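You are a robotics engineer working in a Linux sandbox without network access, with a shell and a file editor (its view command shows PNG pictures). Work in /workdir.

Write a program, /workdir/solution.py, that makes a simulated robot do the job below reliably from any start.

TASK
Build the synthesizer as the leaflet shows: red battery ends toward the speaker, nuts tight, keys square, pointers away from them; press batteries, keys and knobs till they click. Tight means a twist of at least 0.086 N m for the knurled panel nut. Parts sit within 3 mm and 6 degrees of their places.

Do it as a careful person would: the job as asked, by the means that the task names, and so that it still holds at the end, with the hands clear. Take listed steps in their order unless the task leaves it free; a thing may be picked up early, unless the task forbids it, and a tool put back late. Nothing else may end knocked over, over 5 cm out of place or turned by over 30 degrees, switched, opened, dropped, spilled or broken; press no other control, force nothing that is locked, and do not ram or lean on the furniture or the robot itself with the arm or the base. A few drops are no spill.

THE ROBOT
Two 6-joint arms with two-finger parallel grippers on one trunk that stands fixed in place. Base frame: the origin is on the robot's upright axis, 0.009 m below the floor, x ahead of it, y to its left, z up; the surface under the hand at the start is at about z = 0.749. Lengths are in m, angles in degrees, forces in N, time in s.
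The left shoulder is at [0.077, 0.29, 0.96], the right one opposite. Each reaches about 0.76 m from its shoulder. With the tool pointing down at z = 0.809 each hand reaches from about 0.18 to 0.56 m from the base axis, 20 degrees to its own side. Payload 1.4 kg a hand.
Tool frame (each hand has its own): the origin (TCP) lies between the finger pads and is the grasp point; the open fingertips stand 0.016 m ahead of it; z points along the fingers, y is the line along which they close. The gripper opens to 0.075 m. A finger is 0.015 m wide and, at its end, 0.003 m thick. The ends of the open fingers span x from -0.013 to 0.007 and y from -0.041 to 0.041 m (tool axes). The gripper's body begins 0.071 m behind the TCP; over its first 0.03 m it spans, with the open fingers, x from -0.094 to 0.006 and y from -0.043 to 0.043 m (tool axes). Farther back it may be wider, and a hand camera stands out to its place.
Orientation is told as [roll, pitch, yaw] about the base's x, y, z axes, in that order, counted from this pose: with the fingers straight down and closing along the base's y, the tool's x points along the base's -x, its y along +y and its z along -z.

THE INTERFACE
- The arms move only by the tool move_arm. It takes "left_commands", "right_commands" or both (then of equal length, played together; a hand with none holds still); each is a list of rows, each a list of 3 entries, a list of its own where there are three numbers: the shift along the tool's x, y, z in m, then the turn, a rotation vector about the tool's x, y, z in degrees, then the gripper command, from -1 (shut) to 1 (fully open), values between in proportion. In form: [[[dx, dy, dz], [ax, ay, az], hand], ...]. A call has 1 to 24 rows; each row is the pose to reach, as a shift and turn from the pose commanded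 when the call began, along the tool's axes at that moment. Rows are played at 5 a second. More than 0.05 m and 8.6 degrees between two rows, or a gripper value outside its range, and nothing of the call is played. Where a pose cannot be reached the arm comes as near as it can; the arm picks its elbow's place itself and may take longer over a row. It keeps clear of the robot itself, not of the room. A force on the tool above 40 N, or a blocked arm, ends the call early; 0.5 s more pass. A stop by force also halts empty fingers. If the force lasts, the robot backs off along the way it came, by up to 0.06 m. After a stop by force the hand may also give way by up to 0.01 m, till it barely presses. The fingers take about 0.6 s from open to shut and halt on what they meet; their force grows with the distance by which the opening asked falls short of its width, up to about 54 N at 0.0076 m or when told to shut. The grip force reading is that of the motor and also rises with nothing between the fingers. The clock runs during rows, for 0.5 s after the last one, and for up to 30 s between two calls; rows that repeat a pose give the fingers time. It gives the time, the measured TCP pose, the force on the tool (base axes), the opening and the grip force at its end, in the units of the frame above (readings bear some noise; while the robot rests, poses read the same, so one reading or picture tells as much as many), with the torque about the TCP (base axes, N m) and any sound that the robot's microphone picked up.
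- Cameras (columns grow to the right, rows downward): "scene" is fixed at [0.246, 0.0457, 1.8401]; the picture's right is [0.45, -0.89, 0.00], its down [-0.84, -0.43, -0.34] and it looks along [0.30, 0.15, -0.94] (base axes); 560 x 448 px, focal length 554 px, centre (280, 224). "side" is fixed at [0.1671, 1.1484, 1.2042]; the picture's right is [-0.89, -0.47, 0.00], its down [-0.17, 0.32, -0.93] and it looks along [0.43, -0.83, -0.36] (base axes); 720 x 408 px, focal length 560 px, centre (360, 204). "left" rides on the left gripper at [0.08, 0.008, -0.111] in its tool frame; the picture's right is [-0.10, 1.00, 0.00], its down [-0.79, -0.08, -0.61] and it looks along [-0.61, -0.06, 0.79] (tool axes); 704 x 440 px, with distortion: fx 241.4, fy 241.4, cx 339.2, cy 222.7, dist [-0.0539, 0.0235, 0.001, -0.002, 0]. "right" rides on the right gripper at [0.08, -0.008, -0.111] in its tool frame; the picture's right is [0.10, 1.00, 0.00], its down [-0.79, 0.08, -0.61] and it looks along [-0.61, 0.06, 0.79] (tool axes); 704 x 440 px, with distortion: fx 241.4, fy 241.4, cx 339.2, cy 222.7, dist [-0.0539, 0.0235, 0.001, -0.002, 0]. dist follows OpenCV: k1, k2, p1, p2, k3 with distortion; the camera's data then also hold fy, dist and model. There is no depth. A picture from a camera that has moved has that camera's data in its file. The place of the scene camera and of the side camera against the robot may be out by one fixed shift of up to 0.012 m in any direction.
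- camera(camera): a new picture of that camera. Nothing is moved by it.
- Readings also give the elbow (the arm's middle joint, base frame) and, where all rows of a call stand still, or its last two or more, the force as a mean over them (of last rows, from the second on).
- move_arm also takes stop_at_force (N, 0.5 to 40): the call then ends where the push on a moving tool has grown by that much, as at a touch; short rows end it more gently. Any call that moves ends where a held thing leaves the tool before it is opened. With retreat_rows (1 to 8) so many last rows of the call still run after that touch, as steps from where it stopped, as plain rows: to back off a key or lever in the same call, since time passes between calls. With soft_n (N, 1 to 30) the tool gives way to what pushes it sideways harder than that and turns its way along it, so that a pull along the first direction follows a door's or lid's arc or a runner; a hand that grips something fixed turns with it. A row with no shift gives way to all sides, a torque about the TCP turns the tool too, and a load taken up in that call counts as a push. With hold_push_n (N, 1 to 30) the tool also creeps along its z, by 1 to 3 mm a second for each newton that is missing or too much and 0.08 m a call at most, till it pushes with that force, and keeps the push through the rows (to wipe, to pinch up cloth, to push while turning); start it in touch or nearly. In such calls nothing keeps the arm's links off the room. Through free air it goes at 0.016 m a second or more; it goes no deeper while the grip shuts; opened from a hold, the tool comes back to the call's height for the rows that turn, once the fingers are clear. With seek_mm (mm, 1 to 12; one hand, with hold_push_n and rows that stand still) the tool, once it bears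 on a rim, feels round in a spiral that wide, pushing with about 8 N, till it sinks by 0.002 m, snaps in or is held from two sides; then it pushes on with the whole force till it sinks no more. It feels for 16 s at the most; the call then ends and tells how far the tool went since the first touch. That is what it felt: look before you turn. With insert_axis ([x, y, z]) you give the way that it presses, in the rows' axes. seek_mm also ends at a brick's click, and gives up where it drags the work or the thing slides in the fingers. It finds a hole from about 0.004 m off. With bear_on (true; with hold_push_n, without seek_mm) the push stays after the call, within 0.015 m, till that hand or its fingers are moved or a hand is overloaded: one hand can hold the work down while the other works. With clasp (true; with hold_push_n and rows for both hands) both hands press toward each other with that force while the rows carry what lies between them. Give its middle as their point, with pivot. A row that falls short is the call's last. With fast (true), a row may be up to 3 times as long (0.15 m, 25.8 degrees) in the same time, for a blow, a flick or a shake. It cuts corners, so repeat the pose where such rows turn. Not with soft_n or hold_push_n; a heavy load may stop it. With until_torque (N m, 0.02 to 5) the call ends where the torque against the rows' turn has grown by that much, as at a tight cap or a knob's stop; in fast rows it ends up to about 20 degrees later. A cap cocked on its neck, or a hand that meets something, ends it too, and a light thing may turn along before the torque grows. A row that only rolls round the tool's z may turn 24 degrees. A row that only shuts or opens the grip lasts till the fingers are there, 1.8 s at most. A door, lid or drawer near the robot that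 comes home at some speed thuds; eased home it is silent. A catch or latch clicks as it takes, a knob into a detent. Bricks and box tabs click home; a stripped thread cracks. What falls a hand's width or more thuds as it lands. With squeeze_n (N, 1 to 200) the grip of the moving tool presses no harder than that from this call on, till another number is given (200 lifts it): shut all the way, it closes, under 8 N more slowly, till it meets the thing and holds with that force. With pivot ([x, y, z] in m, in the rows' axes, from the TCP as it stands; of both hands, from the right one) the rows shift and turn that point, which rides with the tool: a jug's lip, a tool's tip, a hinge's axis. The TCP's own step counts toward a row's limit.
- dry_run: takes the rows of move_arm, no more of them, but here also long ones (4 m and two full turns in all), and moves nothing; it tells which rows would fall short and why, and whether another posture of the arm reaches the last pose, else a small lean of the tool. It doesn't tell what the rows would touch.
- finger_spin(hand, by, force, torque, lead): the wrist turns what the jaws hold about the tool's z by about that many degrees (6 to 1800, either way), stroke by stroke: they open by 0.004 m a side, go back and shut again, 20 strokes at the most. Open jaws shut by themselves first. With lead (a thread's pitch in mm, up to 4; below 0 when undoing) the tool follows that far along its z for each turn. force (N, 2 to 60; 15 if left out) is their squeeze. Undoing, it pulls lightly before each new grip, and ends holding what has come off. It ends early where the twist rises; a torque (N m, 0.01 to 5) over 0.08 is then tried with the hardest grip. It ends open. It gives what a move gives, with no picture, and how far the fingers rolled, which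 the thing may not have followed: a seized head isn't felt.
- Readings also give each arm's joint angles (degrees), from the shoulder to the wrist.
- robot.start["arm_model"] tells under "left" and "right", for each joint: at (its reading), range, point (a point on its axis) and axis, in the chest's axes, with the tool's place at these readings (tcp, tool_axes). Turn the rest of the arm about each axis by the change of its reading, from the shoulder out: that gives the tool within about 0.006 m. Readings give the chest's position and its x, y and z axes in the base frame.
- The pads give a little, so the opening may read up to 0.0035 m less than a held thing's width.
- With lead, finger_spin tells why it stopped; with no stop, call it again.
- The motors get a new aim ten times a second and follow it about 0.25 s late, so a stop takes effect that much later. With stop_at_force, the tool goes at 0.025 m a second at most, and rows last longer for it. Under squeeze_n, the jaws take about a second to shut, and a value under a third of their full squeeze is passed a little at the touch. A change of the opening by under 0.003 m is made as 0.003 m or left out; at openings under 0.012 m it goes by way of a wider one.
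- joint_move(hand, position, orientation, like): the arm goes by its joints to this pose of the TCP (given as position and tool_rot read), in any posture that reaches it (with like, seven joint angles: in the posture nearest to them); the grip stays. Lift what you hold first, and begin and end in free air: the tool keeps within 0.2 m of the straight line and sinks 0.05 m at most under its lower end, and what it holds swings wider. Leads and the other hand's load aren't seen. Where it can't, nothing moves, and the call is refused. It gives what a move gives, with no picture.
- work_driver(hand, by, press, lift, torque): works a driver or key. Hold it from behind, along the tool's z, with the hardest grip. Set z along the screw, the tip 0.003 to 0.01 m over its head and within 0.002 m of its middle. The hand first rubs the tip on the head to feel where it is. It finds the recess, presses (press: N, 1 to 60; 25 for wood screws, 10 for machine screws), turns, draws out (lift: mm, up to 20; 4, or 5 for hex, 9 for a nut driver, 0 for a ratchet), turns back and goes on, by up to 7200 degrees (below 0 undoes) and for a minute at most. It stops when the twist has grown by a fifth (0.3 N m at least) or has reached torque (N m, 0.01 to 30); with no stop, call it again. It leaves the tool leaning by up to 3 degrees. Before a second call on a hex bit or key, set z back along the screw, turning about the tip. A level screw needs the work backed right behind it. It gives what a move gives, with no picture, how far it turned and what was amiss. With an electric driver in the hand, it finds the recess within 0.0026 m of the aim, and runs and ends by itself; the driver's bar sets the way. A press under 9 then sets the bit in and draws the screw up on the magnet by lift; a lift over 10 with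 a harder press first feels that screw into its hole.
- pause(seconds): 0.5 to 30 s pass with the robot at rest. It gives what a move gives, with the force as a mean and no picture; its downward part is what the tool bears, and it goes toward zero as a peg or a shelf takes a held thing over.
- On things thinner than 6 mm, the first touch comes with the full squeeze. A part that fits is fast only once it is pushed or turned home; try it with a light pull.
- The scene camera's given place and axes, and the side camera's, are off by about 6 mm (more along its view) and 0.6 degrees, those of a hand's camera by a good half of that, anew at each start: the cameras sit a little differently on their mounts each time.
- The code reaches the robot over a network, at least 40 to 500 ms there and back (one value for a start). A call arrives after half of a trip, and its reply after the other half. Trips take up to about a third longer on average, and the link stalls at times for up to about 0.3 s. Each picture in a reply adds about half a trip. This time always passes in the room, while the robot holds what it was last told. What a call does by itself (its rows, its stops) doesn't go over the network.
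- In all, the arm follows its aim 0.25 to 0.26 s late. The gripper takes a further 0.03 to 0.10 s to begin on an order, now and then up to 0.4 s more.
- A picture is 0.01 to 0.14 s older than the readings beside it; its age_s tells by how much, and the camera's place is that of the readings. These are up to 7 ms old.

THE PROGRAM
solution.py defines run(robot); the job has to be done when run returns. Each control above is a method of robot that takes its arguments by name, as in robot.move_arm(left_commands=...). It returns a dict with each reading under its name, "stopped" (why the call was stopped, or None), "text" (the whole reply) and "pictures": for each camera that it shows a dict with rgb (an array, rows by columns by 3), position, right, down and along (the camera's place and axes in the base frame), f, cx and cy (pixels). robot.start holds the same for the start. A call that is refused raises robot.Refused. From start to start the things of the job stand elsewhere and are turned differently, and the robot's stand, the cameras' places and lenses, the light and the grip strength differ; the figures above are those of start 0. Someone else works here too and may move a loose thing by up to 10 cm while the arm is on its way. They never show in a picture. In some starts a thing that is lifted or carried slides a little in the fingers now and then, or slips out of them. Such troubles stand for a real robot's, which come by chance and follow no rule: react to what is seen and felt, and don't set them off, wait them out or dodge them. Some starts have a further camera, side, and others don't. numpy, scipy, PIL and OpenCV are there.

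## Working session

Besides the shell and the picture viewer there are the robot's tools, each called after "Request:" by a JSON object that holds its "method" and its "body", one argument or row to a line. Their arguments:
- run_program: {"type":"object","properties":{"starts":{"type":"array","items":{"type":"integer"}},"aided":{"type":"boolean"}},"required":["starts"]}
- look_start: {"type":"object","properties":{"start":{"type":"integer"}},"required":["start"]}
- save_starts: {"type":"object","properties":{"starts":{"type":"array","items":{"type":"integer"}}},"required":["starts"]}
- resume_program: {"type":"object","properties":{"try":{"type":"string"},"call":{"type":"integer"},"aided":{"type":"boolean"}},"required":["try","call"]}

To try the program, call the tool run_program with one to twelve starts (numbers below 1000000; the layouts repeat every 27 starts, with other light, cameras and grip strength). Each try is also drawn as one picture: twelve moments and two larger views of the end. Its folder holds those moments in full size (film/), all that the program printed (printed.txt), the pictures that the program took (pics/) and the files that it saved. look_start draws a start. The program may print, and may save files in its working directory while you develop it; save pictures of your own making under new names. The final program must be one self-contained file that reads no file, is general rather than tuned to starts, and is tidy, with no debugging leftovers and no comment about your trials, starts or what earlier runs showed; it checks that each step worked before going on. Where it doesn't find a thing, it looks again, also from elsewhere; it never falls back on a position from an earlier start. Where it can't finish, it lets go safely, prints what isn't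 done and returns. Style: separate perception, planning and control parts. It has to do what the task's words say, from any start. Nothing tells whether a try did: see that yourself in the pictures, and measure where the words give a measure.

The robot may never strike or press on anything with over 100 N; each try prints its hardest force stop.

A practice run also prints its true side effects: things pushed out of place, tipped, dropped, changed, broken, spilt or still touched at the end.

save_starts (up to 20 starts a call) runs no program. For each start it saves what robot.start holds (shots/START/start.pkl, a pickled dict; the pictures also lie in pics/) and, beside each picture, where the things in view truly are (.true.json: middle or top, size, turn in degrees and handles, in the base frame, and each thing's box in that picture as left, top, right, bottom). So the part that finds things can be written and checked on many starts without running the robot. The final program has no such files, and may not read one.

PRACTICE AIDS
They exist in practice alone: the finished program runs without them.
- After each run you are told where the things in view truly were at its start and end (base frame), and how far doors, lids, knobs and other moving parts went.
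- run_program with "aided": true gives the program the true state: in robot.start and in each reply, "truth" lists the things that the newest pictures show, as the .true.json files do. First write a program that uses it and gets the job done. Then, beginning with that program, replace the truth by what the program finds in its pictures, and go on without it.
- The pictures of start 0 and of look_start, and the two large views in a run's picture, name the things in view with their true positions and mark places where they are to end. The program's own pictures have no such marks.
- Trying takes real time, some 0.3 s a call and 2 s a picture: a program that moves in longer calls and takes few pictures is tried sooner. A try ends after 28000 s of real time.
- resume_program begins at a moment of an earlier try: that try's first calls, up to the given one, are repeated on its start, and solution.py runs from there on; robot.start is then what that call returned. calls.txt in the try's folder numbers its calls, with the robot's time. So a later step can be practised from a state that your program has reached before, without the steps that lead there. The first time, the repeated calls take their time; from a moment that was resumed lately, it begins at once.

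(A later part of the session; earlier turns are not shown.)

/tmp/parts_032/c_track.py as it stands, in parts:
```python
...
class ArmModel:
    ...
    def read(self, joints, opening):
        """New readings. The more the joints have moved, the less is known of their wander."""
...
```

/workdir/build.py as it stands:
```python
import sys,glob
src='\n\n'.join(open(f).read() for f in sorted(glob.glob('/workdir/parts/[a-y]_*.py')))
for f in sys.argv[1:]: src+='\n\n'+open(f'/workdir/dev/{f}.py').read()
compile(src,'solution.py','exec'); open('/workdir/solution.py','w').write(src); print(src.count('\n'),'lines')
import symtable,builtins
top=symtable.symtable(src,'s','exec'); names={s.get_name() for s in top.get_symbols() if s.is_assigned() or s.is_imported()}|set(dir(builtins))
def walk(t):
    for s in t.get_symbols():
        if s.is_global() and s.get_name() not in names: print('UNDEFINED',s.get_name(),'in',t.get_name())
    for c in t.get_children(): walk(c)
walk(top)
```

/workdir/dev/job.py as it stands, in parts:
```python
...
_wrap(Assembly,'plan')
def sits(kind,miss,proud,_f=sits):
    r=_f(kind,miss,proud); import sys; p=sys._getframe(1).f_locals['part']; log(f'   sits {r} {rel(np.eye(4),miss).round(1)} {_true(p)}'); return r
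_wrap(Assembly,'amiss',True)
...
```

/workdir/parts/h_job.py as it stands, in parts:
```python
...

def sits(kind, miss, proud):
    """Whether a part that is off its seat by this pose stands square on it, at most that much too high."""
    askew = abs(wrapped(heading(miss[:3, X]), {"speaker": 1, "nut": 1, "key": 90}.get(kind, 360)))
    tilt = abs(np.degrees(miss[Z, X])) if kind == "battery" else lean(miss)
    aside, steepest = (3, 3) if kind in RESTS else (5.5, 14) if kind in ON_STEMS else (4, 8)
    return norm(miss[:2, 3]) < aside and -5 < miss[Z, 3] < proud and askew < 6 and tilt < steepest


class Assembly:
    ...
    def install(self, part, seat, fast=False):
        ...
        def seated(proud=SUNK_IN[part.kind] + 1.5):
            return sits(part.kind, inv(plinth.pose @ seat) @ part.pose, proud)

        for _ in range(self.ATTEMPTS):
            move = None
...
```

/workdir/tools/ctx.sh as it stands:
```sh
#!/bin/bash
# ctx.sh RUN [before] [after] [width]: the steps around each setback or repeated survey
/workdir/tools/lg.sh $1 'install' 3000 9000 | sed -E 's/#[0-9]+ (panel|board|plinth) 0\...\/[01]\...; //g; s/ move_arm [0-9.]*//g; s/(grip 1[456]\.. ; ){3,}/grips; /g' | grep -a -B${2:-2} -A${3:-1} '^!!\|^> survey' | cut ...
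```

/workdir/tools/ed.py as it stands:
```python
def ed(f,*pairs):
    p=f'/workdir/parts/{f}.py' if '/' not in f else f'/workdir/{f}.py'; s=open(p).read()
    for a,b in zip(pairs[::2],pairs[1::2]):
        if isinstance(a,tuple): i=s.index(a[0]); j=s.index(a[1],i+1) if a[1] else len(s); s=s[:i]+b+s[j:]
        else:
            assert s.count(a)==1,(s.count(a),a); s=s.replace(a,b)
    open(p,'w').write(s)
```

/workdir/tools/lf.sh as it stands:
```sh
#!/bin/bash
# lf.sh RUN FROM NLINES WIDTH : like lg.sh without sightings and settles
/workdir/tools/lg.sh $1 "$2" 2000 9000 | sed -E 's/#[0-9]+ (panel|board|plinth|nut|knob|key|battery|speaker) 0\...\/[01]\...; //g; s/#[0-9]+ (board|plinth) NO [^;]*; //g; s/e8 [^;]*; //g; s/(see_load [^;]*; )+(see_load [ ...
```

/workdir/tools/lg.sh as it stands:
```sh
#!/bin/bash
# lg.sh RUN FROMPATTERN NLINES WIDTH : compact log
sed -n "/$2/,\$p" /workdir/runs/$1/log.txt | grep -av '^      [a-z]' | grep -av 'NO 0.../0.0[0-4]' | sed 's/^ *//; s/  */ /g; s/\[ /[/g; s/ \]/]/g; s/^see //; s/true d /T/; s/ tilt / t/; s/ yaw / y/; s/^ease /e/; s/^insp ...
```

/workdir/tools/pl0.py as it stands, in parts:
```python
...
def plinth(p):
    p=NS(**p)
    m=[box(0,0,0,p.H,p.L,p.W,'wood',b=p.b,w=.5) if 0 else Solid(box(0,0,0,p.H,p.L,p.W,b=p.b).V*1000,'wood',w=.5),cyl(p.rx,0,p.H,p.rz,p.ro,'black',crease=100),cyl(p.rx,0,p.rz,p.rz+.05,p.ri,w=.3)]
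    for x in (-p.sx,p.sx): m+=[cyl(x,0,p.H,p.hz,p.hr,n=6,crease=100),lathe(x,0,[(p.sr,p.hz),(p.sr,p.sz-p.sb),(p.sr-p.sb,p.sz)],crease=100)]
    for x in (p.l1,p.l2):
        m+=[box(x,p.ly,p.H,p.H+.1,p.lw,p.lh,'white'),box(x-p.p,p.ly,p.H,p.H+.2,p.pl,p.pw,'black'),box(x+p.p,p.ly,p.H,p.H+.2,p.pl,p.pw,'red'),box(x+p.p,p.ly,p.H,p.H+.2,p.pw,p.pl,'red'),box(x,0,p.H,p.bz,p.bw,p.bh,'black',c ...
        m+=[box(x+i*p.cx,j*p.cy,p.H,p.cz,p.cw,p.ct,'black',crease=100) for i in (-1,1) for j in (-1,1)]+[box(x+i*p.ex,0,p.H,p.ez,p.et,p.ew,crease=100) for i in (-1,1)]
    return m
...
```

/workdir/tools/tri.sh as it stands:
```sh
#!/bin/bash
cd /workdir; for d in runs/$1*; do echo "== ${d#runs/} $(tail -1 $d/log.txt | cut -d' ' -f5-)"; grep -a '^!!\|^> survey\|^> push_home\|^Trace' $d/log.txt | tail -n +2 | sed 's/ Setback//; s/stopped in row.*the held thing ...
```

```bash
cd /workdir && rm -rf runs/0*/pics; tools/tri.sh 033; grep -a VERDICT runs/033*/log.txt | cut -c10-; tools/lf.sh 033_start156 'install key' 60 900 | tail -5
```

```text
== 033_start150 calls 882 time 2050.3
pick the nut isn't where it was #388;
== 033_start151 calls 883 time 2029.6

== 033_start152 calls 1023 time 2465.4

== 033_start153 calls 896 time 2026.3
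push_home key #876;
== 033_start154 calls 814 time 1920.3

== 033_start155 calls 952 time 2168.9
pick the speaker isn't where it was #148;push_home key #788;
== 033_start156 calls 902 time 2152.0
push_home key #885;
== 033_start157 calls 976 time 2485.4
pick the yellow knob isn't where it was #642;
== 033_start168 calls 936 time 2376.4
pick the fingers don't get around the front panel #224;pick the fingers don't get around the front panel #244;push_home yellow knob #626;pick the key isn't where it was #848;
== 033_start169 calls 812 time 1948.7
lay DROP #59;push_home key #755;
start150/log.txt:VERDICT K+0/12 K+0/12 K+1/12 k+0/12 k+1/12 k+1/12 k+0/12 k+0/12 n+0/10 n+0/10
start151/log.txt:VERDICT K+0/12 K-1/12 K+1/12 k+0/12 k+0/12 k+0/12 k+0/12 k+0/12 n+0/10 n+0/10
start152/log.txt:VERDICT K+1/12 K+2/12 K-1/12 k+0/12 k+0/12 k+0/12 k+0/12 k+0/12 n+0/10 n+0/10
start153/log.txt:VERDICT K+1/12 K+0/12 K+0/12 k+1/12 k+1/12 k+1/12 k+1/12 k-1/12 n+0/10 n+0/10
start154/log.txt:VERDICT K-1/12 K+1/12 K-1/12 k+0/12 k+1/12 k+0/12 k+0/12 k+0/12 n+0/10 n+0/10
start155/log.txt:VERDICT K+0/12 K+1/12 K+0/12 k+0/12 k+0/12 k+0/12 k+0/12 k+0/12 n+0/10 n+0/10
start156/log.txt:VERDICT K-2/12 K+1/12 K+1/12 k+1/12 k+1/12 k+1/12 k+1/12 k-6/12 n+0/10 n+0/10
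start157/log.txt:VERDICT K+2/12 K-1/12 K+0/12 k+0/12 k+0/12 k+0/12 k+0/12 k+0/12 n+0/10 n+0/10
start168/log.txt:VERDICT K+3/12 K+0/12 K-1/12 k-1/12 k+0/12 k-1/12 k+0/12 k+0/12 n+0/10 n+0/10
start169/log.txt:VERDICT K+0/12 K+0/12 K+1/12 k+0/12 k+0/12 k+0/12 k+1/12 k+0/12 n+0/10 n+0/10
> pick key Move(0.4 right w18 t0 x0 final to [300. 32. 797.] 164) #854; grip 17.4 ; 
> fit key Move(0.4 right w18 t0 x0 final to [300. 32. 797.] 164) #863; L True [-1.1 0.3 0. 0.9 8.8 0.3]; e2 [-1.2 0.4 3.4] o0; press snapped False; fit False ; sits True [-0.8 0.2 -1.5 -1.6 -1.6 -95.] [T[13.3 1. 0.3] y90.9 t0]; True; sits True [-0.8 0.2 -1.5 -1.6 -1.6 -95.] [T[13.3 1. 0.3] y90.9 t0]; 
> push_home key #885; # 891 ['heard: snap']; e2 [1.9 -1.2 5.3] ; press snapped True; push_home True ; 
> amiss #893; sits True [-0.1 0. 0.2 1. 1.8 0.9] [T[13.8 1.4 3.] y36.0 t0]; True; sits True [0.9 -0.2 1.1 0.2 -0.9 -2.5] [T[13.3 2. 3.] y2.0 t0]; True; sits True [0.7 0. 1.1 0.9 0.1 0.7] [T[12.5 1.7 3.] y-1.0 t0]; True; sits True [0.4 0.3 -1.5 0.8 -2.3 -0.1] [T[13.4 2.3 3.] y-1.0 t0]; True; sits True [0.8 0.2 -1.4 0.8 -1.9 -0.] [T[12.7 2. 3.] y179.0 t0]; True; sits False [0.9 0.5 -0.6 1.8 -1.3 -6.] [T[11.9 1.8 2.] y-174.0 t0]; VERDICT K-2/12 K+1/12 K+1/12 k+1/12 k+1/12 k+1/12 k+1/12 k-6/12 n+0/10 n+0/10; 
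LEFT 0; mem 416 cpu 116 calls 902 time 2152.0; 
```

```bash
cd /workdir && python - <<'E'
exec(open('tools/ed.py').read())
ed('h_job','''def sits(kind, miss, proud):
    """Whether a part that is off its seat by this pose stands square on it, at most that much too high."""''',
'''def sits(kind, miss, proud, turned=6):
    """Whether a part that is off its seat by this pose stands on it, at most that much too high and turned."""''',
'askew < 6 and','askew < turned and',
'''            return sits(part.kind, inv(plinth.pose @ seat) @ part.pose, proud)

        for _ in range(self.ATTEMPTS):''','''            # A click can't be undone, so a part should stand squarer than it must before it is pressed.
            return sits(part.kind, inv(plinth.pose @ seat) @ part.pose, proud, min(3 + attempt / 2, 6))

        for attempt in range(self.ATTEMPTS):''')
ed('dev/job','''def sits(kind,miss,proud,_f=sits):
    r=_f(kind,miss,proud);''','''def sits(kind,miss,*a,_f=sits):
    r=_f(kind,miss,*a);''')
E
python build.py log job verdict; tools/lf.sh 033_start168 'install front panel' 14 300; tools/lf.sh 033_start169 'bring_plinth' 12 300 | tail -9; grep -a -A16 'pick front panel Move.*#2[0-4]' runs/033_start168/log.txt | grep -a 'ease\|pick\|grip' | cut -c1-100 | sed 's/  */ /g' | tr '\n' ';'
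```

```text
2435 lines

> inspect front panel #191; in table [648.2 31.5 19.] [-82.3 -0.1 0.6][T[-10.8 4.5 5.5] y0.7 t0]; 
> drag front panel Move(6.8 left w0 t45 x-63 relay to [640. 35. 759.] -74) #197; e3 [3.2 -0.4 6.] ; 
> inspect front panel #207; in table [640. 35.2 18.9] [-78.5 -0.1 0.6][T[-10. 5.2 5.5] y0.5 t0]; 
> pick front panel Move(7.1 left w58 t25 x-64 final) #213; 
!! pick Setback the fingers don't get around the front panel #224; 
> inspect front panel #226; in table [638.5 33.5 18.8] [-78. -0.1 0.6][T[-10.5 4.5 5.2] y-0.0 t0]; 
> pick front panel Move(7.7 left w58 t45 x-46 relay) #235; 
!! pick Setback the fingers don't get around the front panel #244; 
> inspect front panel #246; in table [638.1 33.3 18.7] [-77.6 -0.1 0.6][T[-9.9 4.3 5.] y0.4 t0]; 
> pick front panel Move(9.6 left w58 t40 x-65 relay) #252; grip 57.3 ; 
> lay front panel Move(9.6 left w58 t40 x-65 relay) #264; L True [-1.8 -0.2 0.3 -0.9 -1.1 -0.1]; e5 [-0.1 -0.4 -0.9] ; 
> inspect front panel #269; in table [310.4 215.1 66.1] [-90.3 -0. 2.4][T[-11.6 4.1 4.2] y0.7 t2]; sits False [58.6 -1.3 14.4 2.4 -0. -0.1] [T[-11.6 4.1 4.2] y0.7 t2]; 
> pick front panel Move(0.4 left w58 t5 x1 final) #276; grip 57.3 ; 
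> survey #2; long_thing True left tray in table [536.7 398.6 0.] [-10.1 0. 0.]; long_thing True plinth in table [461.2 119.9 0.] [-20.3 0. 0.]; long_thing True circuit board in table [580.2 404.4 17.3] [-96.2 0.2 -0.6]; long_thing True right tray in table [501.3 -147.7 0.] [-2.2 0. 0.]; long_thing T
> pick plinth Move(0.4 left w21 t5 x8 final) #50; grip 20.7 ; 
> lay plinth Move(0.4 left w21 t5 x8 final) #58; # 59 the held thing left the tool; the commanded pose is now the []; 
!! lay Setback stopped in row 1 (left hand): the held thing left the tool; the commanded pose is now the measured one #59; 
> inspect plinth #62; in table [453.1 125.7 0.] [-19.8 0. 0.][T[-6.9 -2.3 4.1] y0.2 t0]; 
> pick plinth Move(0.3 left w21 t5 x8 final) #70; grip 20.4 ; 
> lay plinth Move(0.3 left w21 t5 x8 final) #77; L True [0.6 -0.2 0.1 -0. -0.4 -0.1]; e5 [-1.7 0.5 -0.1] ; 
> inspect plinth #82; in table [289.3 84.8 0.] [-89.5 0. 0.][T[-5.7 -2.2 3.9] y0.5 t0]; 
> inspect battery #88; sight battery 0 0.74@434,356,t0 -0.06@435,377,t0; in table [434.4 356.5 15.6] [54.7 0.3 0.][T[-6.6 -3.5 4.2] y-0.3 t9]; 
> pick front panel Move(7.1 left w58 t25 x-64 final to [312. 274. 792.] -90) #213 t516; ease 8 [ 7. 0.1 13.3] ; ease 8 [-3.7 -0.5 -8.4] ; ease 8 [ 2.8 -0.8 6.6] ; ease 8 [ 2.7 -0.4 5.9] ;!! pick Setback the fingers don't get around the front panel #224;> pick front panel Move(7.7 left w58 t45 x-46 relay to [312. 214. 806.] -90) #235 t562; ease 8 [1.9 1.8 2.9] ; ease 8 [ 3.4 -0.1 6.4] ; ease 8 [ 1. -0.4 1.7] ; ease 8 [ 2.1 -1.7 3.6] ;!! pick Setback the fingers don't get around the front panel #244;> pick front panel Move(9.6 left w58 t40 x-65 relay to [312. 214. 806.] -90) #252 t598; ease 8 [-0.5 0. -2.9] ; ease 8 [-1.2 -0.1 -2.7] ;
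```

Request:
{"method": "run_program", "body": {
  "starts": [158,159,160,161,162,163,164,173,175,176],
  "aided": true
}}

```text
start 158: the program ran to its end; ended at 2082 s after 939 calls; force stops 1, the hardest at 40 N; side effects: none; picture: runs/034_start158/film.png
truly, at the start (base frame, m): synthesizer plinth middle [0.397, 0.181, 0.771], turned 2.0 degrees; speaker middle [0.459, 0.482, 0.748], turned -10.0 degrees; circuit board middle [0.657, 0.361, 0.768], turned -69.0 degrees; front panel middle [0.58, -0.14, 0.758], turned -102.0 degrees; battery middle [0.515, 0.582, 0.753], turned -80.0 degrees; battery middle [0.537, 0.367, 0.758], turned -89.0 degrees; knurled panel nut middle [0.473, -0.082, 0.753], turned -25.0 degrees; knurled panel nut middle [0.5, -0.028, 0.753], turned -90.0 degrees; key cap middle [0.47, 0.03, 0.745], turned -61.0 degrees; key cap middle [0.512, -0.075, 0.753], turned -102.0 degrees; key cap middle [0.496, -0.139, 0.753], turned 80.0 degrees; key cap middle [0.492, -0.173, 0.753], turned -102.0 degrees; key cap middle [0.481, -0.266, 0.745], turned -94.0 degrees; red knob middle [0.429, -0.265, 0.747], turned 175.0 degrees; yellow knob middle [0.323, -0.073, 0.746], turned 94.0 degrees; green knob middle [0.372, -0.208, 0.754], turned -75.0 degrees
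truly, at the end (base frame, m): synthesizer plinth middle [0.364, 0.199, 0.771], turned -90.0 degrees; speaker middle [0.364, 0.131, 0.766], turned -58.0 degrees; circuit board middle [0.364, 0.199, 0.792], turned -90.0 degrees; front panel middle [0.363, 0.2, 0.791], turned -90.0 degrees; battery middle [0.364, 0.269, 0.767], turned -90.0 degrees; battery middle [0.364, 0.207, 0.768], turned -90.0 degrees; knurled panel nut middle [0.364, 0.081, 0.799], turned 157.0 degrees; knurled panel nut middle [0.364, 0.317, 0.799], turned -17.0 degrees; key cap middle [0.35, 0.279, 0.801], turned 90.0 degrees; key cap middle [0.35, 0.239, 0.801], turned 0.0 degrees; key cap middle [0.35, 0.199, 0.801], turned 90.0 degrees; key cap middle [0.35, 0.159, 0.801], turned -90.0 degrees; key cap middle [0.35, 0.119, 0.801], turned -90.0 degrees; red knob middle [0.377, 0.259, 0.802], turned -89.0 degrees; yellow knob middle [0.377, 0.219, 0.802], turned -90.0 degrees; green knob middle [0.377, 0.179, 0.802], turned -89.0 degrees

start 159: the program ran to its end; ended at 2304 s after 876 calls; force stops 0; side effects: none; picture: runs/034_start159/film.png
truly, at the start (base frame, m): synthesizer plinth middle [0.397, 0.223, 0.768], turned 145.0 degrees; speaker middle [0.257, 0.397, 0.745], turned 2.0 degrees; circuit board middle [0.592, 0.449, 0.765], turned -95.0 degrees; front panel middle [0.526, -0.146, 0.755], turned -100.0 degrees; battery middle [0.484, 0.576, 0.75], turned 104.0 degrees; battery middle [0.506, 0.34, 0.75], turned -24.0 degrees; knurled panel nut middle [0.323, -0.019, 0.75], turned 104.0 degrees; knurled panel nut middle [0.324, -0.209, 0.75], turned 155.0 degrees; key cap middle [0.492, -0.013, 0.75], turned 110.0 degrees; key cap middle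 [0.456, -0.083, 0.75], turned -100.0 degrees; key cap middle [0.448, -0.132, 0.75], turned -100.0 degrees; key cap middle [0.464, -0.186, 0.75], turned -163.0 degrees; key cap middle [0.451, -0.229, 0.75], turned -99.0 degrees; red knob middle [0.236, -0.087, 0.743], turned 49.0 degrees; yellow knob middle [0.211, -0.001, 0.743], turned 79.0 degrees; green knob middle [0.347, 0.028, 0.743], turned 9.0 degrees
truly, at the end (base frame, m): synthesizer plinth middle [0.296, 0.207, 0.768], turned -91.0 degrees; speaker middle [0.296, 0.139, 0.763], turned -154.0 degrees; circuit board middle [0.296, 0.207, 0.789], turned -91.0 degrees; front panel middle [0.296, 0.208, 0.788], turned -91.0 degrees; battery middle [0.297, 0.277, 0.764], turned -91.0 degrees; battery middle [0.296, 0.215, 0.764], turned -90.0 degrees; knurled panel nut middle [0.297, 0.325, 0.796], turned -112.0 degrees; knurled panel nut middle [0.295, 0.089, 0.796], turned 15.0 degrees; key cap middle [0.283, 0.287, 0.798], turned -1.0 degrees; key cap middle [0.282, 0.247, 0.798], turned 0.0 degrees; key cap middle [0.282, 0.207, 0.798], turned -1.0 degrees; key cap middle [0.282, 0.167, 0.798], turned -90.0 degrees; key cap middle [0.281, 0.127, 0.798], turned 0.0 degrees; red knob middle [0.31, 0.267, 0.799], turned -90.0 degrees; yellow knob middle [0.309, 0.227, 0.799], turned -92.0 degrees; green knob middle [0.309, 0.187, 0.799], turned -91.0 degrees

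start 160: the program ran to its end; ended at 2675 s after 1142 calls; force stops 0; side effects: none; picture: runs/034_start160/film.png
truly, at the start (base frame, m): synthesizer plinth middle [0.476, 0.232, 0.764], turned 22.0 degrees; speaker middle [0.495, 0.545, 0.749], turned -127.0 degrees; circuit board middle [0.569, 0.587, 0.761], turned -93.0 degrees; front panel middle [0.573, -0.03, 0.75], turned -94.0 degrees; battery middle [0.4, 0.715, 0.746], turned -65.0 degrees; battery middle [0.399, 0.597, 0.746], turned -96.0 degrees; knurled panel nut middle [0.348, -0.085, 0.745], turned 8.0 degrees; knurled panel nut middle [0.432, 0.013, 0.745], turned -112.0 degrees; key cap middle [0.529, 0.092, 0.745], turned 66.0 degrees; key cap middle [0.497, 0.026, 0.745], turned -94.0 degrees; key cap middle [0.517, -0.019, 0.745], turned -121.0 degrees; key cap middle [0.511, -0.069, 0.745], turned 100.0 degrees; key cap middle [0.499, -0.148, 0.745], turned 56.0 degrees; red knob middle [0.45, -0.135, 0.747], turned 69.0 degrees; yellow knob middle [0.397, -0.138, 0.747], turned -153.0 degrees; green knob middle [0.276, 0.096, 0.739], turned 130.0 degrees
truly, at the end (base frame, m): synthesizer plinth middle [0.293, 0.291, 0.764], turned -91.0 degrees; speaker middle [0.292, 0.223, 0.759], turned -120.0 degrees; circuit board middle [0.294, 0.291, 0.785], turned -90.0 degrees; front panel middle [0.294, 0.292, 0.784], turned -90.0 degrees; battery middle [0.294, 0.361, 0.76], turned -91.0 degrees; battery middle [0.293, 0.299, 0.761], turned -90.0 degrees; knurled panel nut middle [0.292, 0.173, 0.792], turned 65.0 degrees; knurled panel nut middle [0.295, 0.409, 0.792], turned -113.0 degrees; key cap middle [0.28, 0.371, 0.794], turned -90.0 degrees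; key cap middle [0.28, 0.331, 0.794], turned -90.0 degrees; key cap middle [0.28, 0.291, 0.794], turned -91.0 degrees; key cap middle [0.279, 0.251, 0.794], turned 179.0 degrees; key cap middle [0.279, 0.211, 0.794], turned 179.0 degrees; red knob middle [0.307, 0.351, 0.795], turned -90.0 degrees; yellow knob middle [0.307, 0.311, 0.795], turned -89.0 degrees; green knob middle [0.306, 0.271, 0.795], turned -90.0 degrees
The yellow knob has clicked home, but doesn't show square on its seat.

start 161: the program ran to its end; ended at 2548 s after 1017 calls; force stops 0; side effects: none; picture: runs/034_start161/film.png
truly, at the start (base frame, m): synthesizer plinth middle [0.448, 0.224, 0.783], turned -168.0 degrees; speaker middle [0.522, 0.383, 0.768], turned -2.0 degrees; circuit board middle [0.73, 0.545, 0.778], turned -92.0 degrees; front panel middle [0.625, -0.108, 0.769], turned -103.0 degrees; battery middle [0.648, 0.541, 0.765], turned 75.0 degrees; battery middle [0.492, 0.527, 0.757], turned -101.0 degrees; knurled panel nut middle [0.453, 0.066, 0.764], turned -99.0 degrees; knurled panel nut middle [0.467, -0.186, 0.764], turned -99.0 degrees; key cap middle [0.592, -0.001, 0.764], turned 6.0 degrees; key cap middle [0.559, -0.04, 0.764], turned -103.0 degrees; key cap middle [0.547, -0.089, 0.764], turned -103.0 degrees; key cap middle [0.52, -0.225, 0.76], turned -99.0 degrees; key cap middle [0.541, -0.176, 0.764], turned -114.0 degrees; red knob middle [0.466, -0.058, 0.766], turned -65.0 degrees; yellow knob middle [0.387, -0.04, 0.759], turned 84.0 degrees; green knob middle [0.387, -0.165, 0.766], turned -116.0 degrees
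truly, at the end (base frame, m): synthesizer plinth middle [0.33, 0.03, 0.783], turned -105.0 degrees; speaker middle [0.312, -0.036, 0.778], turned -18.0 degrees; circuit board middle [0.33, 0.03, 0.804], turned -105.0 degrees; front panel middle [0.331, 0.03, 0.803], turned -105.0 degrees; battery middle [0.348, 0.097, 0.779], turned -105.0 degrees; battery middle [0.332, 0.038, 0.78], turned -105.0 degrees; knurled panel nut middle [0.361, 0.144, 0.811], turned 127.0 degrees; knurled panel nut middle [0.299, -0.084, 0.811], turned -144.0 degrees; key cap middle [0.338, 0.111, 0.813], turned 164.0 degrees; key cap middle [0.327, 0.072, 0.813], turned -15.0 degrees; key cap middle [0.317, 0.034, 0.813], turned 75.0 degrees; key cap middle [0.296, -0.043, 0.813], turned 165.0 degrees; key cap middle [0.306, -0.005, 0.813], turned -105.0 degrees; red knob middle [0.358, 0.085, 0.813], turned -105.0 degrees; yellow knob middle [0.348, 0.046, 0.813], turned -105.0 degrees; green knob middle [0.337, 0.007, 0.813], turned -104.0 degrees

start 162: the program ran to its end; ended at 2350 s after 967 calls; force stops 0; side effects: none; picture: runs/034_start162/film.png
truly, at the start (base frame, m): synthesizer plinth middle [0.487, 0.237, 0.782], turned 44.0 degrees; speaker middle [0.47, 0.462, 0.767], turned -3.0 degrees; circuit board middle [0.67, 0.607, 0.776], turned 97.0 degrees; front panel middle [0.611, -0.097, 0.769], turned -98.0 degrees; battery middle [0.419, 0.572, 0.756], turned -27.0 degrees; battery middle [0.529, 0.625, 0.767], turned 77.0 degrees; knurled panel nut middle [0.439, 0.051, 0.764], turned -71.0 degrees; knurled panel nut middle [0.516, 0.058, 0.756], turned 105.0 degrees; key cap middle [0.541, -0.069, 0.764], turned 7.0 degrees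; key cap middle [0.536, -0.102, 0.764], turned -100.0 degrees; key cap middle [0.405, 0.077, 0.756], turned -139.0 degrees; key cap middle [0.554, -0.032, 0.764], turned 61.0 degrees; key cap middle [0.564, 0.047, 0.761], turned -159.0 degrees; red knob middle [0.327, -0.02, 0.757], turned 86.0 degrees; yellow knob middle [0.41, -0.142, 0.765], turned 109.0 degrees; green knob middle [0.508, -0.137, 0.765], turned -87.0 degrees
truly, at the end (base frame, m): synthesizer plinth middle [0.332, 0.151, 0.782], turned -105.0 degrees; speaker middle [0.314, 0.086, 0.777], turned 167.0 degrees; circuit board middle [0.331, 0.152, 0.803], turned -106.0 degrees; front panel middle [0.331, 0.152, 0.802], turned -106.0 degrees; battery middle [0.334, 0.159, 0.779], turned -106.0 degrees; battery middle [0.35, 0.219, 0.778], turned -105.0 degrees; knurled panel nut middle [0.3, 0.038, 0.81], turned 152.0 degrees; knurled panel nut middle [0.363, 0.265, 0.81], turned -33.0 degrees; key cap middle [0.307, 0.117, 0.812], turned 75.0 degrees; key cap middle [0.296, 0.079, 0.812], turned -15.0 degrees; key cap middle [0.339, 0.233, 0.812], turned -15.0 degrees; key cap middle [0.318, 0.156, 0.812], turned 74.0 degrees; key cap middle [0.328, 0.194, 0.812], turned -15.0 degrees; red knob middle [0.36, 0.206, 0.813], turned -105.0 degrees; yellow knob middle [0.349, 0.168, 0.813], turned -104.0 degrees; green knob middle [0.338, 0.129, 0.813], turned -106.0 degrees

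start 163: the program ran to its end; ended at 2417 s after 1028 calls; force stops 0; side effects: none; picture: runs/034_start163/film.png
truly, at the start (base frame, m): synthesizer plinth middle [0.47, 0.173, 0.775], turned -15.0 degrees; speaker middle [0.555, 0.404, 0.76], turned 165.0 degrees; circuit board middle [0.675, 0.399, 0.768], turned -111.0 degrees; front panel middle [0.574, -0.118, 0.762], turned -101.0 degrees; battery middle [0.544, 0.566, 0.757], turned 64.0 degrees; battery middle [0.457, 0.389, 0.757], turned -177.0 degrees; knurled panel nut middle [0.35, -0.159, 0.757], turned -2.0 degrees; knurled panel nut middle [0.336, -0.047, 0.75], turned 86.0 degrees; key cap middle [0.522, -0.093, 0.757], turned 119.0 degrees; key cap middle [0.402, 0.059, 0.752], turned 64.0 degrees; key cap middle [0.528, -0.043, 0.757], turned 105.0 degrees; key cap middle [0.486, -0.152, 0.757], turned -101.0 degrees; key cap middle [0.476, -0.201, 0.757], turned -101.0 degrees; red knob middle [0.503, 0.049, 0.751], turned 175.0 degrees; yellow knob middle [0.269, -0.11, 0.75], turned -107.0 degrees; green knob middle [0.468, -0.06, 0.758], turned -65.0 degrees
truly, at the end (base frame, m): synthesizer plinth middle [0.346, 0.239, 0.775], turned -91.0 degrees; speaker middle [0.345, 0.171, 0.77], turned -22.0 degrees; circuit board middle [0.346, 0.239, 0.796], turned -91.0 degrees; front panel middle [0.346, 0.239, 0.795], turned -92.0 degrees; battery middle [0.348, 0.309, 0.771], turned -92.0 degrees; battery middle [0.346, 0.247, 0.773], turned -92.0 degrees; knurled panel nut middle [0.343, 0.121, 0.803], turned 79.0 degrees; knurled panel nut middle [0.349, 0.357, 0.803], turned 164.0 degrees; key cap middle [0.332, 0.239, 0.806], turned 179.0 degrees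; key cap middle [0.333, 0.319, 0.806], turned -2.0 degrees; key cap middle [0.333, 0.279, 0.806], turned -1.0 degrees; key cap middle [0.331, 0.199, 0.806], turned -91.0 degrees; key cap middle [0.33, 0.159, 0.806], turned -91.0 degrees; red knob middle [0.36, 0.298, 0.806], turned -93.0 degrees; yellow knob middle [0.359, 0.258, 0.806], turned -92.0 degrees; green knob middle [0.358, 0.218, 0.806], turned -90.0 degrees

start 164: the program ran to its end; ended at 1964 s after 856 calls; force stops 0; side effects: none; picture: runs/034_start164/film.png
truly, at the start (base frame, m): synthesizer plinth middle [0.43, 0.248, 0.771], turned 30.0 degrees; speaker middle [0.391, 0.537, 0.756], turned 42.0 degrees; circuit board middle [0.487, 0.593, 0.768], turned -85.0 degrees; front panel middle [0.539, -0.019, 0.758], turned -90.0 degrees; battery middle [0.407, 0.699, 0.753], turned -91.0 degrees; battery middle [0.255, 0.564, 0.745], turned -111.0 degrees; knurled panel nut middle [0.331, 0.031, 0.753], turned 33.0 degrees; knurled panel nut middle [0.412, -0.04, 0.753], turned 176.0 degrees; key cap middle [0.466, 0.066, 0.753], turned -82.0 degrees; key cap middle [0.459, 0.032, 0.753], turned -90.0 degrees; key cap middle [0.457, -0.071, 0.753], turned 129.0 degrees; key cap middle [0.466, -0.157, 0.749], turned 2.0 degrees; key cap middle [0.459, -0.118, 0.753], turned -90.0 degrees; red knob middle [0.34, -0.076, 0.754], turned 13.0 degrees; yellow knob middle [0.327, -0.115, 0.754], turned 178.0 degrees; green knob middle [0.368, -0.135, 0.754], turned -172.0 degrees
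truly, at the end (base frame, m): synthesizer plinth middle [0.289, 0.272, 0.771], turned -91.0 degrees; speaker middle [0.288, 0.204, 0.766], turned -135.0 degrees; circuit board middle [0.289, 0.272, 0.792], turned -91.0 degrees; front panel middle [0.289, 0.271, 0.791], turned -91.0 degrees; battery middle [0.291, 0.342, 0.767], turned -92.0 degrees; battery middle [0.289, 0.28, 0.767], turned -92.0 degrees; knurled panel nut middle [0.292, 0.39, 0.799], turned 172.0 degrees; knurled panel nut middle [0.287, 0.154, 0.799], turned 22.0 degrees; key cap middle [0.277, 0.352, 0.802], turned 89.0 degrees; key cap middle [0.276, 0.312, 0.802], turned 0.0 degrees; key cap middle [0.275, 0.272, 0.802], turned 179.0 degrees; key cap middle [0.273, 0.192, 0.802], turned -91.0 degrees; key cap middle [0.274, 0.232, 0.802], turned -1.0 degrees; red knob middle [0.303, 0.331, 0.802], turned -91.0 degrees; yellow knob middle [0.302, 0.291, 0.802], turned -90.0 degrees; green knob middle [0.302, 0.251, 0.802], turned -92.0 degrees

start 173: the program ran to its end; ended at 2624 s after 1089 calls; force stops 0; side effects: none; picture: runs/034_start173/film.png
truly, at the start (base frame, m): synthesizer plinth middle [0.377, 0.167, 0.776], turned 160.0 degrees; speaker middle [0.322, 0.529, 0.753], turned 94.0 degrees; circuit board middle [0.602, 0.441, 0.767], turned -88.0 degrees; front panel middle [0.622, -0.075, 0.762], turned -85.0 degrees; battery middle [0.336, 0.421, 0.75], turned 52.0 degrees; battery middle [0.479, 0.584, 0.758], turned -68.0 degrees; knurled panel nut middle [0.479, 0.035, 0.757], turned 109.0 degrees; knurled panel nut middle [0.37, 0.043, 0.749], turned 100.0 degrees; key cap middle [0.536, 0.034, 0.757], turned -67.0 degrees; key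 cap middle [0.538, -0.033, 0.757], turned -85.0 degrees; key cap middle [0.542, -0.082, 0.757], turned -85.0 degrees; key cap middle [0.547, -0.132, 0.757], turned -85.0 degrees; key cap middle [0.551, -0.182, 0.757], turned -85.0 degrees; red knob middle [0.514, -0.197, 0.759], turned -4.0 degrees; yellow knob middle [0.406, -0.06, 0.759], turned -176.0 degrees; green knob middle [0.368, -0.1, 0.752], turned -80.0 degrees
truly, at the end (base frame, m): synthesizer plinth middle [0.29, 0.053, 0.776], turned -87.0 degrees; speaker middle [0.294, -0.015, 0.771], turned -68.0 degrees; circuit board middle [0.29, 0.053, 0.797], turned -87.0 degrees; front panel middle [0.29, 0.053, 0.796], turned -87.0 degrees; battery middle [0.29, 0.061, 0.772], turned -87.0 degrees; battery middle [0.287, 0.123, 0.772], turned -87.0 degrees; knurled panel nut middle [0.296, -0.065, 0.804], turned 53.0 degrees; knurled panel nut middle [0.284, 0.171, 0.804], turned 73.0 degrees; key cap middle [0.272, 0.132, 0.806], turned -177.0 degrees; key cap middle [0.274, 0.093, 0.806], turned -86.0 degrees; key cap middle [0.276, 0.053, 0.806], turned 93.0 degrees; key cap middle [0.278, 0.013, 0.806], turned 92.0 degrees; key cap middle [0.28, -0.027, 0.807], turned 95.0 degrees; red knob middle [0.3, 0.114, 0.806], turned -89.0 degrees; yellow knob middle [0.302, 0.074, 0.806], turned -86.0 degrees; green knob middle [0.304, 0.034, 0.806], turned -85.0 degrees

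start 175: the program ran to its end; ended at 1916 s after 873 calls; force stops 0; side effects: none; picture: runs/034_start175/film.png
truly, at the start (base frame, m): synthesizer plinth middle [0.46, 0.232, 0.77], turned 176.0 degrees; speaker middle [0.387, 0.418, 0.751], turned 141.0 degrees; circuit board middle [0.546, 0.56, 0.767], turned 100.0 degrees; front panel middle [0.638, -0.005, 0.757], turned -85.0 degrees; battery middle [0.32, 0.485, 0.744], turned 157.0 degrees; battery middle [0.376, 0.576, 0.752], turned -116.0 degrees; knurled panel nut middle [0.41, -0.162, 0.744], turned 36.0 degrees; knurled panel nut middle [0.399, -0.09, 0.744], turned 180.0 degrees; key cap middle [0.55, 0.088, 0.752], turned -85.0 degrees; key cap middle [0.554, 0.038, 0.752], turned -85.0 degrees; key cap middle [0.559, -0.012, 0.752], turned -85.0 degrees; key cap middle [0.563, -0.062, 0.752], turned -85.0 degrees; key cap middle [0.584, -0.094, 0.752], turned 20.0 degrees; red knob middle [0.465, -0.006, 0.753], turned 6.0 degrees; yellow knob middle [0.368, 0.06, 0.745], turned -86.0 degrees; green knob middle [0.345, -0.005, 0.745], turned 176.0 degrees
truly, at the end (base frame, m): synthesizer plinth middle [0.317, 0.235, 0.77], turned -90.0 degrees; speaker middle [0.317, 0.168, 0.765], turned 57.0 degrees; circuit board middle [0.318, 0.235, 0.791], turned -90.0 degrees; front panel middle [0.317, 0.236, 0.79], turned -90.0 degrees; battery middle [0.318, 0.243, 0.768], turned -91.0 degrees; battery middle [0.318, 0.305, 0.767], turned -91.0 degrees; knurled panel nut middle [0.316, 0.117, 0.798], turned -67.0 degrees; knurled panel nut middle [0.318, 0.353, 0.798], turned 33.0 degrees; key cap middle [0.304, 0.315, 0.8], turned -90.0 degrees; key cap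 middle [0.304, 0.275, 0.8], turned 90.0 degrees; key cap middle [0.304, 0.235, 0.8], turned 0.0 degrees; key cap middle [0.303, 0.195, 0.8], turned 0.0 degrees; key cap middle [0.303, 0.155, 0.8], turned 89.0 degrees; red knob middle [0.331, 0.295, 0.801], turned -90.0 degrees; yellow knob middle [0.331, 0.255, 0.801], turned -89.0 degrees; green knob middle [0.331, 0.215, 0.801], turned -88.0 degrees

start 176: the program ran to its end; ended at 2112 s after 881 calls; force stops 0; side effects: none; picture: runs/034_start176/film.png
truly, at the start (base frame, m): synthesizer plinth middle [0.36, 0.285, 0.777], turned 178.0 degrees; speaker middle [0.323, 0.684, 0.758], turned -72.0 degrees; circuit board middle [0.468, 0.601, 0.774], turned 80.0 degrees; front panel middle [0.576, -0.029, 0.764], turned -84.0 degrees; battery middle [0.297, 0.468, 0.759], turned 72.0 degrees; battery middle [0.352, 0.343, 0.751], turned -175.0 degrees; knurled panel nut middle [0.339, 0.058, 0.759], turned 142.0 degrees; knurled panel nut middle [0.284, 0.052, 0.751], turned 147.0 degrees; key cap middle [0.449, 0.103, 0.751], turned 126.0 degrees; key cap middle [0.505, 0.085, 0.759], turned 56.0 degrees; key cap middle [0.497, -0.038, 0.759], turned -84.0 degrees; key cap middle [0.502, -0.088, 0.759], turned -84.0 degrees; key cap middle [0.534, -0.142, 0.759], turned -175.0 degrees; red knob middle [0.303, -0.112, 0.752], turned 77.0 degrees; yellow knob middle [0.308, -0.025, 0.752], turned -12.0 degrees; green knob middle [0.418, -0.175, 0.76], turned 155.0 degrees
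truly, at the end (base frame, m): synthesizer plinth middle [0.36, 0.211, 0.777], turned -134.0 degrees; speaker middle [0.312, 0.162, 0.772], turned 67.0 degrees; circuit board middle [0.36, 0.21, 0.798], turned -134.0 degrees; front panel middle [0.36, 0.212, 0.797], turned -134.0 degrees; battery middle [0.409, 0.261, 0.774], turned -135.0 degrees; battery middle [0.365, 0.216, 0.774], turned -134.0 degrees; knurled panel nut middle [0.442, 0.295, 0.805], turned 149.0 degrees; knurled panel nut middle [0.277, 0.126, 0.805], turned 114.0 degrees; key cap middle [0.405, 0.277, 0.807], turned -134.0 degrees; key cap middle [0.377, 0.248, 0.807], turned -134.0 degrees; key cap middle [0.35, 0.22, 0.807], turned 136.0 degrees; key cap middle [0.322, 0.191, 0.807], turned 45.0 degrees; key cap middle [0.294, 0.163, 0.807], turned -134.0 degrees; red knob middle [0.411, 0.244, 0.808], turned -133.0 degrees; yellow knob middle [0.383, 0.215, 0.808], turned -135.0 degrees; green knob middle [0.355, 0.187, 0.808], turned -135.0 degrees
The yellow knob has clicked home, but doesn't show square on its seat.
```

```bash
cd /workdir && rm -rf runs/0*/pics; tools/tri.sh 034; for s in 160 176; do sed -n '/> amiss/,$p' runs/034_start$s/log.txt | grep -a sits | cut -c1-90 | sed 's/  */ /g' | head -7; done; tools/ctx.sh 034_start158 3 2 420; for s in 163 175; do tools/lf.sh 034_start$s 'install battery' 12 300 | grep -a 'fit battery'; done
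```

```text
== 034_start158 calls 939 time 2082.4

== 034_start159 calls 876 time 2304.1

== 034_start160 calls 1142 time 2674.7
pick the speaker isn't where it was #130;pick the fingers don't get around the circuit board #182;pick the fingers don't get around the circuit board #200;pick DROP #216;survey #451;fit the nut doesn't go onto its seat #555;push_home key #930;
== 034_start161 calls 1017 time 2547.7
pick the nut isn't where it was #407;pick the yellow knob isn't where it was #592;push_home key #860;push_home key #999;
== 034_start162 calls 967 time 2349.5
fit DROP #217;
== 034_start163 calls 1028 time 2417.3
push_home key #794;
== 034_start164 calls 856 time 1963.8

== 034_start173 calls 1089 time 2624.3
pick the blue knob isn't where it was #730;survey #739;push_home key #978;push_home key #1028;push_home key #1072;
== 034_start175 calls 873 time 1916.0

== 034_start176 calls 881 time 2111.8
push_home key #862;
 sits True [0.2 0.1 1.3 0.5 2.1 1.1] [true d [14.2 -4.3 -3.7] yaw 22.7 tilt 0]
 sits True [ 0.3 -0.3 0.6 -0.6 -1.5 2.7] [true d [16.1 -4.3 -3.7] yaw -155.3 tilt 0]
 sits True [0.3 0.4 1.2 0.9 1.2 3.4] [true d [14.9 -4.3 -4.7] yaw -0.3 tilt 0]
 sits False [ 1.2 -1. 3.2 -2.2 -2.1 3.3] [true d [14.8 -4.3 -4.7] yaw -1.3 tilt 0]
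 sits True [ 0.2 0.3 1.3 -0.6 0.5 1.8] [true d [15.6 -4.3 -4.7] yaw -0.3 tilt 0]
 sits True [ 1.3 0.7 0.4 1.1 -4.8 -1.1] 
 sits True [-0. 0.4 -0.8 -0.7 0. 1.4] [true d [15. -4.2 -3.7] yaw -0.3 tilt 0]
 sits True [0.1 0.4 0.2 0.5 0.7 0.4] [true d [12.2 -8.5 -0.6] yaw 76.1 tilt 0]
 sits True [ 0.4 0.2 0.1 -0.2 0.5 -1.1] [true d [10.7 -6.7 -0.6] yaw 111.1 tilt 0]
 sits True [ 1.2 0.8 1.7 1.4 -1.4 1.9] [true d [11.5 -7.8 -1.6] yaw -1.9 tilt 0]
 sits False [ 2. -0.3 4. 2.1 -6.4 -2.7] [true d [11.3 -7.1 -1.6] yaw 0.1 tilt 0]
 sits True [ 1. 1.2 1. 0.7 -0.3 -0.9] [true d [11.1 -7.5 -1.6] yaw 0.1 tilt 0]
 sits True [ 1.2 1.3 0.7 1.9 -1.4 -2.9] 
 sits True [ 0.5 0.6 -0.4 2. 0.2 -0.4] [true d [12.5 -7.5 -0.6] yaw -0.9 tilt 0]
> fit battery Move(0.4 left w14 t0 x0 final) #104; L True [0. 0.2 -0.6 0.1 0.3 -0.3]; e2 [0.7 -0.4 7.] o0; # 114 ['heard: snap']; press snapped True; fit True ; 
> fit battery Move(0.4 left w14 t0 x0 final) #131; L True [0.6 0. 0.1 -0.1 -0.1 0.]; e2 [0.9 -0.8 6.5] o0; # 138 ['heard: snap']; press snapped True; fit True ; 
> fit battery Move(0.6 left w14 t0 x0 final to [300. 301. 774.] -89) #83; L True [1.5 0.1 0.1 0. -1.5 0.]; e2 [0.6 -0.1 4.5] o0; # 90 ['heard: snap']; press snapped True; fit True ; 
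> fit battery Move(0.7 left w14 t5 x-1 final to [301. 239. 774.] -89) #106; L True [-0.5 0.1 -0.9 0. -0.3 -0.1]; e2 [-0. -0.4 5.1] o0; # 115 ['heard: snap']; press snapped True; fit True ; 
```

```bash
cd /workdir && grep -a -B8 -A6 'passed its limit' runs/034_start158/log.txt | cut -c1-170 | sed 's/  */ /g'; grep -ac 'stopped\|limit' runs/034_start158/calls.txt; tools/lf.sh 034_start160 'install circuit' 40 420 | head -34
```

```text
 ease 8 [ 3.2 -0.5 3.9] 
 ease 8 [ 3.1 -0.5 5.3] 
 ease 8 [ 4.2 -0.1 6.6] 
 ease 8 [ 4.9 -0.3 8. ] 
 grip 17.2 
> lay key Move(8.2 left w18 t20 x0 relay to [460. 288. 751.] 120) #701 t1558
 see #703 key 0.49/0.58
 see_load True [ 0.9 0.3 2. 0.5 5.4 -0.1]
 # 704 move_arm 1565.6 the force on the tool passed its limit at 40 N (the readings []
> inspect key #706 t1568
 sight key 0 0.66@459,287,t0 -0.04@354,380,t90
 inspect key in table [459.4 286.6 6.3] [31.1 -0.2 0.3][true d [-6.6 2.6 6.1] yaw 1.1 tilt 0]
 sits False [ -4.9 115.4 -56.9 0.4 0.2 121.1] [true d [-6.6 2.6 6.1] yaw 1.1 tilt 0]
> pick key Move(0.3 left w18 t0 x0 final to [344. 282. 808.] 90) #714 t1579
 see #716 key 0.70/1.00
0

> inspect circuit board #167; sight green knob 0 0.37@583,574,t52; sight green knob 14 0.49@583,574,t52 0.46@585,613,t49; in table [579.5 582. 11.4] [-93.7 0.4 -3.1][T[9.5 -5. -12.1] y0.3 t0]; 
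> pick circuit board Move(5.9 left w13 t25 x40 relay to [496. 288. 726.] -60) #173; 
!! pick Setback the fingers don't get around the circuit board #182; 
> inspect circuit board #184; in table [579.1 577.5 11.3] [-93.4 0.4 -3.1][T[10.1 -5.5 -12.6] y-0.4 t0]; 
> pick circuit board Move(6.4 left w13 t25 x44 relay to [424. 288. 725.] 90) #190; 
!! pick Setback the fingers don't get around the circuit board #200; 
> inspect circuit board #202; in table [584.5 579.3 10.7] [-89.9 0.6 -3.1][T[9.5 -5.7 -13.5] y0.1 t0]; 
> pick circuit board Move(8.0 left w6 t35 x-3 relay to [496. 228. 725.] -150) #208; grip 4.6 ; # 216 the held thing left the tool; the commanded pose is now the []; 
!! pick Setback stopped in row 3 (left hand): the held thing left the tool; the commanded pose is now the measured one #216; 
> inspect circuit board #219; in table [578.3 576.3 11.6] [-87.4 0.8 -3.1][T[10.3 -5.7 -12.6] y-0.4 t0]; 
> pick circuit board Move(6.5 left w6 t35 x4 relay to [484. 276. 725.] -120) #228; grip 4.6 ; 
> lay circuit board Move(6.5 left w6 t35 x4 relay to [484. 276. 725.] -120) #238; L True [-2.5 -0.3 -1.6 -0.4 -0.1 0.3]; e5 [-2.4 1. -2.8] ; 
> inspect circuit board #243; in table [480.5 277.9 -3.8] [-120.4 -0.6 -2.7][T[9.5 -4.1 -10.1] y-0.4 t0]; 
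> pick circuit board Move(1.5 left w13 t0 x0 final to [311. 284. 767.] -91) #249; grip 13.2 ; 
> fit circuit board Move(1.5 left w13 t0 x0 final to [311. 284. 767.] -91) #259; L True [-1.9 -0.2 -0.4 -0.5 3.3 -0.]; e2 [0.1 -0. 3.5] o0; fit False ; sits True [0.3 0.3 0.3 -2.8 0.5 0.3] [T[11.5 -4.4 -5.6] y-0.4 t0]; True; sits True [0.3 0.3 0.3 -2.8 0.5 0.3] [T[11.5 -4.4 -5.6] y-0.4 t0]; 
> inspect front panel #269; sight key 0 0.21@507,-146,t0 0.20@533,80,t90; sight key 40 0.09@507,-146,t0; in table [582.4 -32.2 10.5] [-94.2 0.6 -2.][T[9.4 -2.2 -13.3] y-0.2 t0]; 
> drag front panel Move(11.4 right w0 t30 x61 relay to [574. -36. 735.] -103) #275; e3 [4.6 0.2 5.9] ; 
> inspect front panel #291; in table [575.7 -37.1 17.8] [-97.6 -0. -0.][T[14.7 -4.1 -5.4] y0.4 t0]; 
> pick front panel Move(4.1 right w58 t40 x25 relay to [311. 226. 792.] -91) #297; grip 57.2 ; 
> lay front panel Move(4.1 right w58 t40 x25 relay to [311. 226. 792.] -91) #304; L True [0.8 -0.1 -0.6 0.1 -0. 0.]; e5 [-0.6 -0.5 1.7] ; 
> inspect front panel #309; in table [307.4 224.6 67.2] [-91.1 0.3 0.5][T[12.4 -3.4 -4.1] y-0.1 t2]; sits False [61.2 -3.2 15.5 0.5 0.3 -0.5] [T[12.4 -3.4 -4.1] y-0.1 t2]; 
> pick front panel Move(0.4 left w58 t0 x0 final to [311. 286. 777.] -91) #317; grip 57.2 ; 
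> fit front panel Move(0.4 left w58 t0 x0 final to [311. 286. 777.] -91) #324; L True [-0.5 -0.1 -0.1 -0.3 -0. 0.1]; e2 [0.5 -0.5 3.7] o0; fit False ; sits True [-0.8 0.9 1.5 -2.7 1. 0.2] [T[12.2 -5.7 -4.] y-0.3 t0]; True; sits True [-0.8 0.9 1.5 -2.7 1. 0.2] [T[12.2 -5.7 -4.] y-0.3 t0]; 
> inspect nut #335; sight nut 0 0.84@448,8,t0 0.69@448,8,t0; in table [448.2 8.4 14.3] [6.5 0.2 0.1][T[16.2 -4.6 -4.8] y118.5 t0]; 
> pick nut Move(0.6 left w18 t0 x0 final to [312. 403. 787.] 14) #341; grip 15.6 ; 
> fit nut Move(0.6 left w18 t0 x0 final to [312. 403. 787.] 14) #352; L True [-0.2 -0.1 0.7 -0.1 -1.6 0.]; e2 [0.7 0.3 8.2] o0; fit False ; sits True [0.6 1.2 6.3 1.7 0.8 104.3] [T[13.7 -5.2 -3.3] y116.0 t0]; True; sits False [0.6 1.2 6.3 1.7 0.8 104.3] [T[13.7 -5.2 -3.3] y116.0 t0]; 
> tighten nut #362; grips; # 434 TORQUE; grip 16.1 ; # 440 TORQUE; wrench True lag 2.4 T [-0.14, 0.27, 0.11]; sits True [-0.2 1. -0.4 1. 1.6 104.2] [T[14.1 -3.5 -4.6] y125.8 t0]; True; sits True [-0.2 1. -0.4 1. 1.6 104.2] [T[14.1 -3.5 -4.6] y125.8 t0]; 
> inspect nut #451; 
> survey #451; sight red knob 0 0.70@466,-140,t0 -0.11@362,239,t0; sight yellow knob 0 0.72@410,-142,t0 0.39@289,91,t0; sight green knob 0 0.48@289,91,t0 0.34@289,90,t0; sight blue knob 0 0.64@351,66,t29 -0.10@360,245,t0; sight key 0 0.78@532,-24,t0 0.75@515,-154,t0 0.75@512,22,t0 0.63@541,87,t0 0.61@528,-73,t0 0.43@360,-92,t90; sight nut 0 0.81@362,-91,t0 0.80@362,-91,t0; survey ; sight nut 0 0.88@363,-90,t0 0.82@36
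> pick nut Move(0.7 left w18 t0 x0 final to [312. 169. 787.] -119) #502; grip 15.6 ; 
> fit nut Move(0.7 left w18 t0 x0 final to [312. 169. 787.] -119) #511; L True [0. -0.2 -0.1 0.1 -1.3 -0.]; e2 [0.6 -0.7 13.1] o0; rub [0.5 -1.1 -0.1]; rub [-0.2 -1.9 0.1]; rub [-0.1 -3.8 -0.1]; L True [-0.5 -0.4 -0.3 -0.7 1.8 -0.1]; e2 [0.2 -0.2 13.4] o-1.4; rub [-0.3 0.1 -0.1]; rub [0.1 -0.9 0.2]; rub [-0.9 -1.7 0.]; L True [-0.6 -0.4 -0.1 -0.7 2.5 -0.]; e2 [0.1 -0.2 13.] o1.4; rub [-0.4 0.5 -0.2]; rub [-1.2 -0.7 0
!! fit Setback the nut doesn't go onto its seat #555; 
> lay nut Move(0.0 left w18 t0 x0 relay to [363. -90. 741.] 2) #556; L True [-0.5 -0.1 -0.3 -0. 0.9 -0.1]; e5 [0.4 0. 0.8] ; 
```

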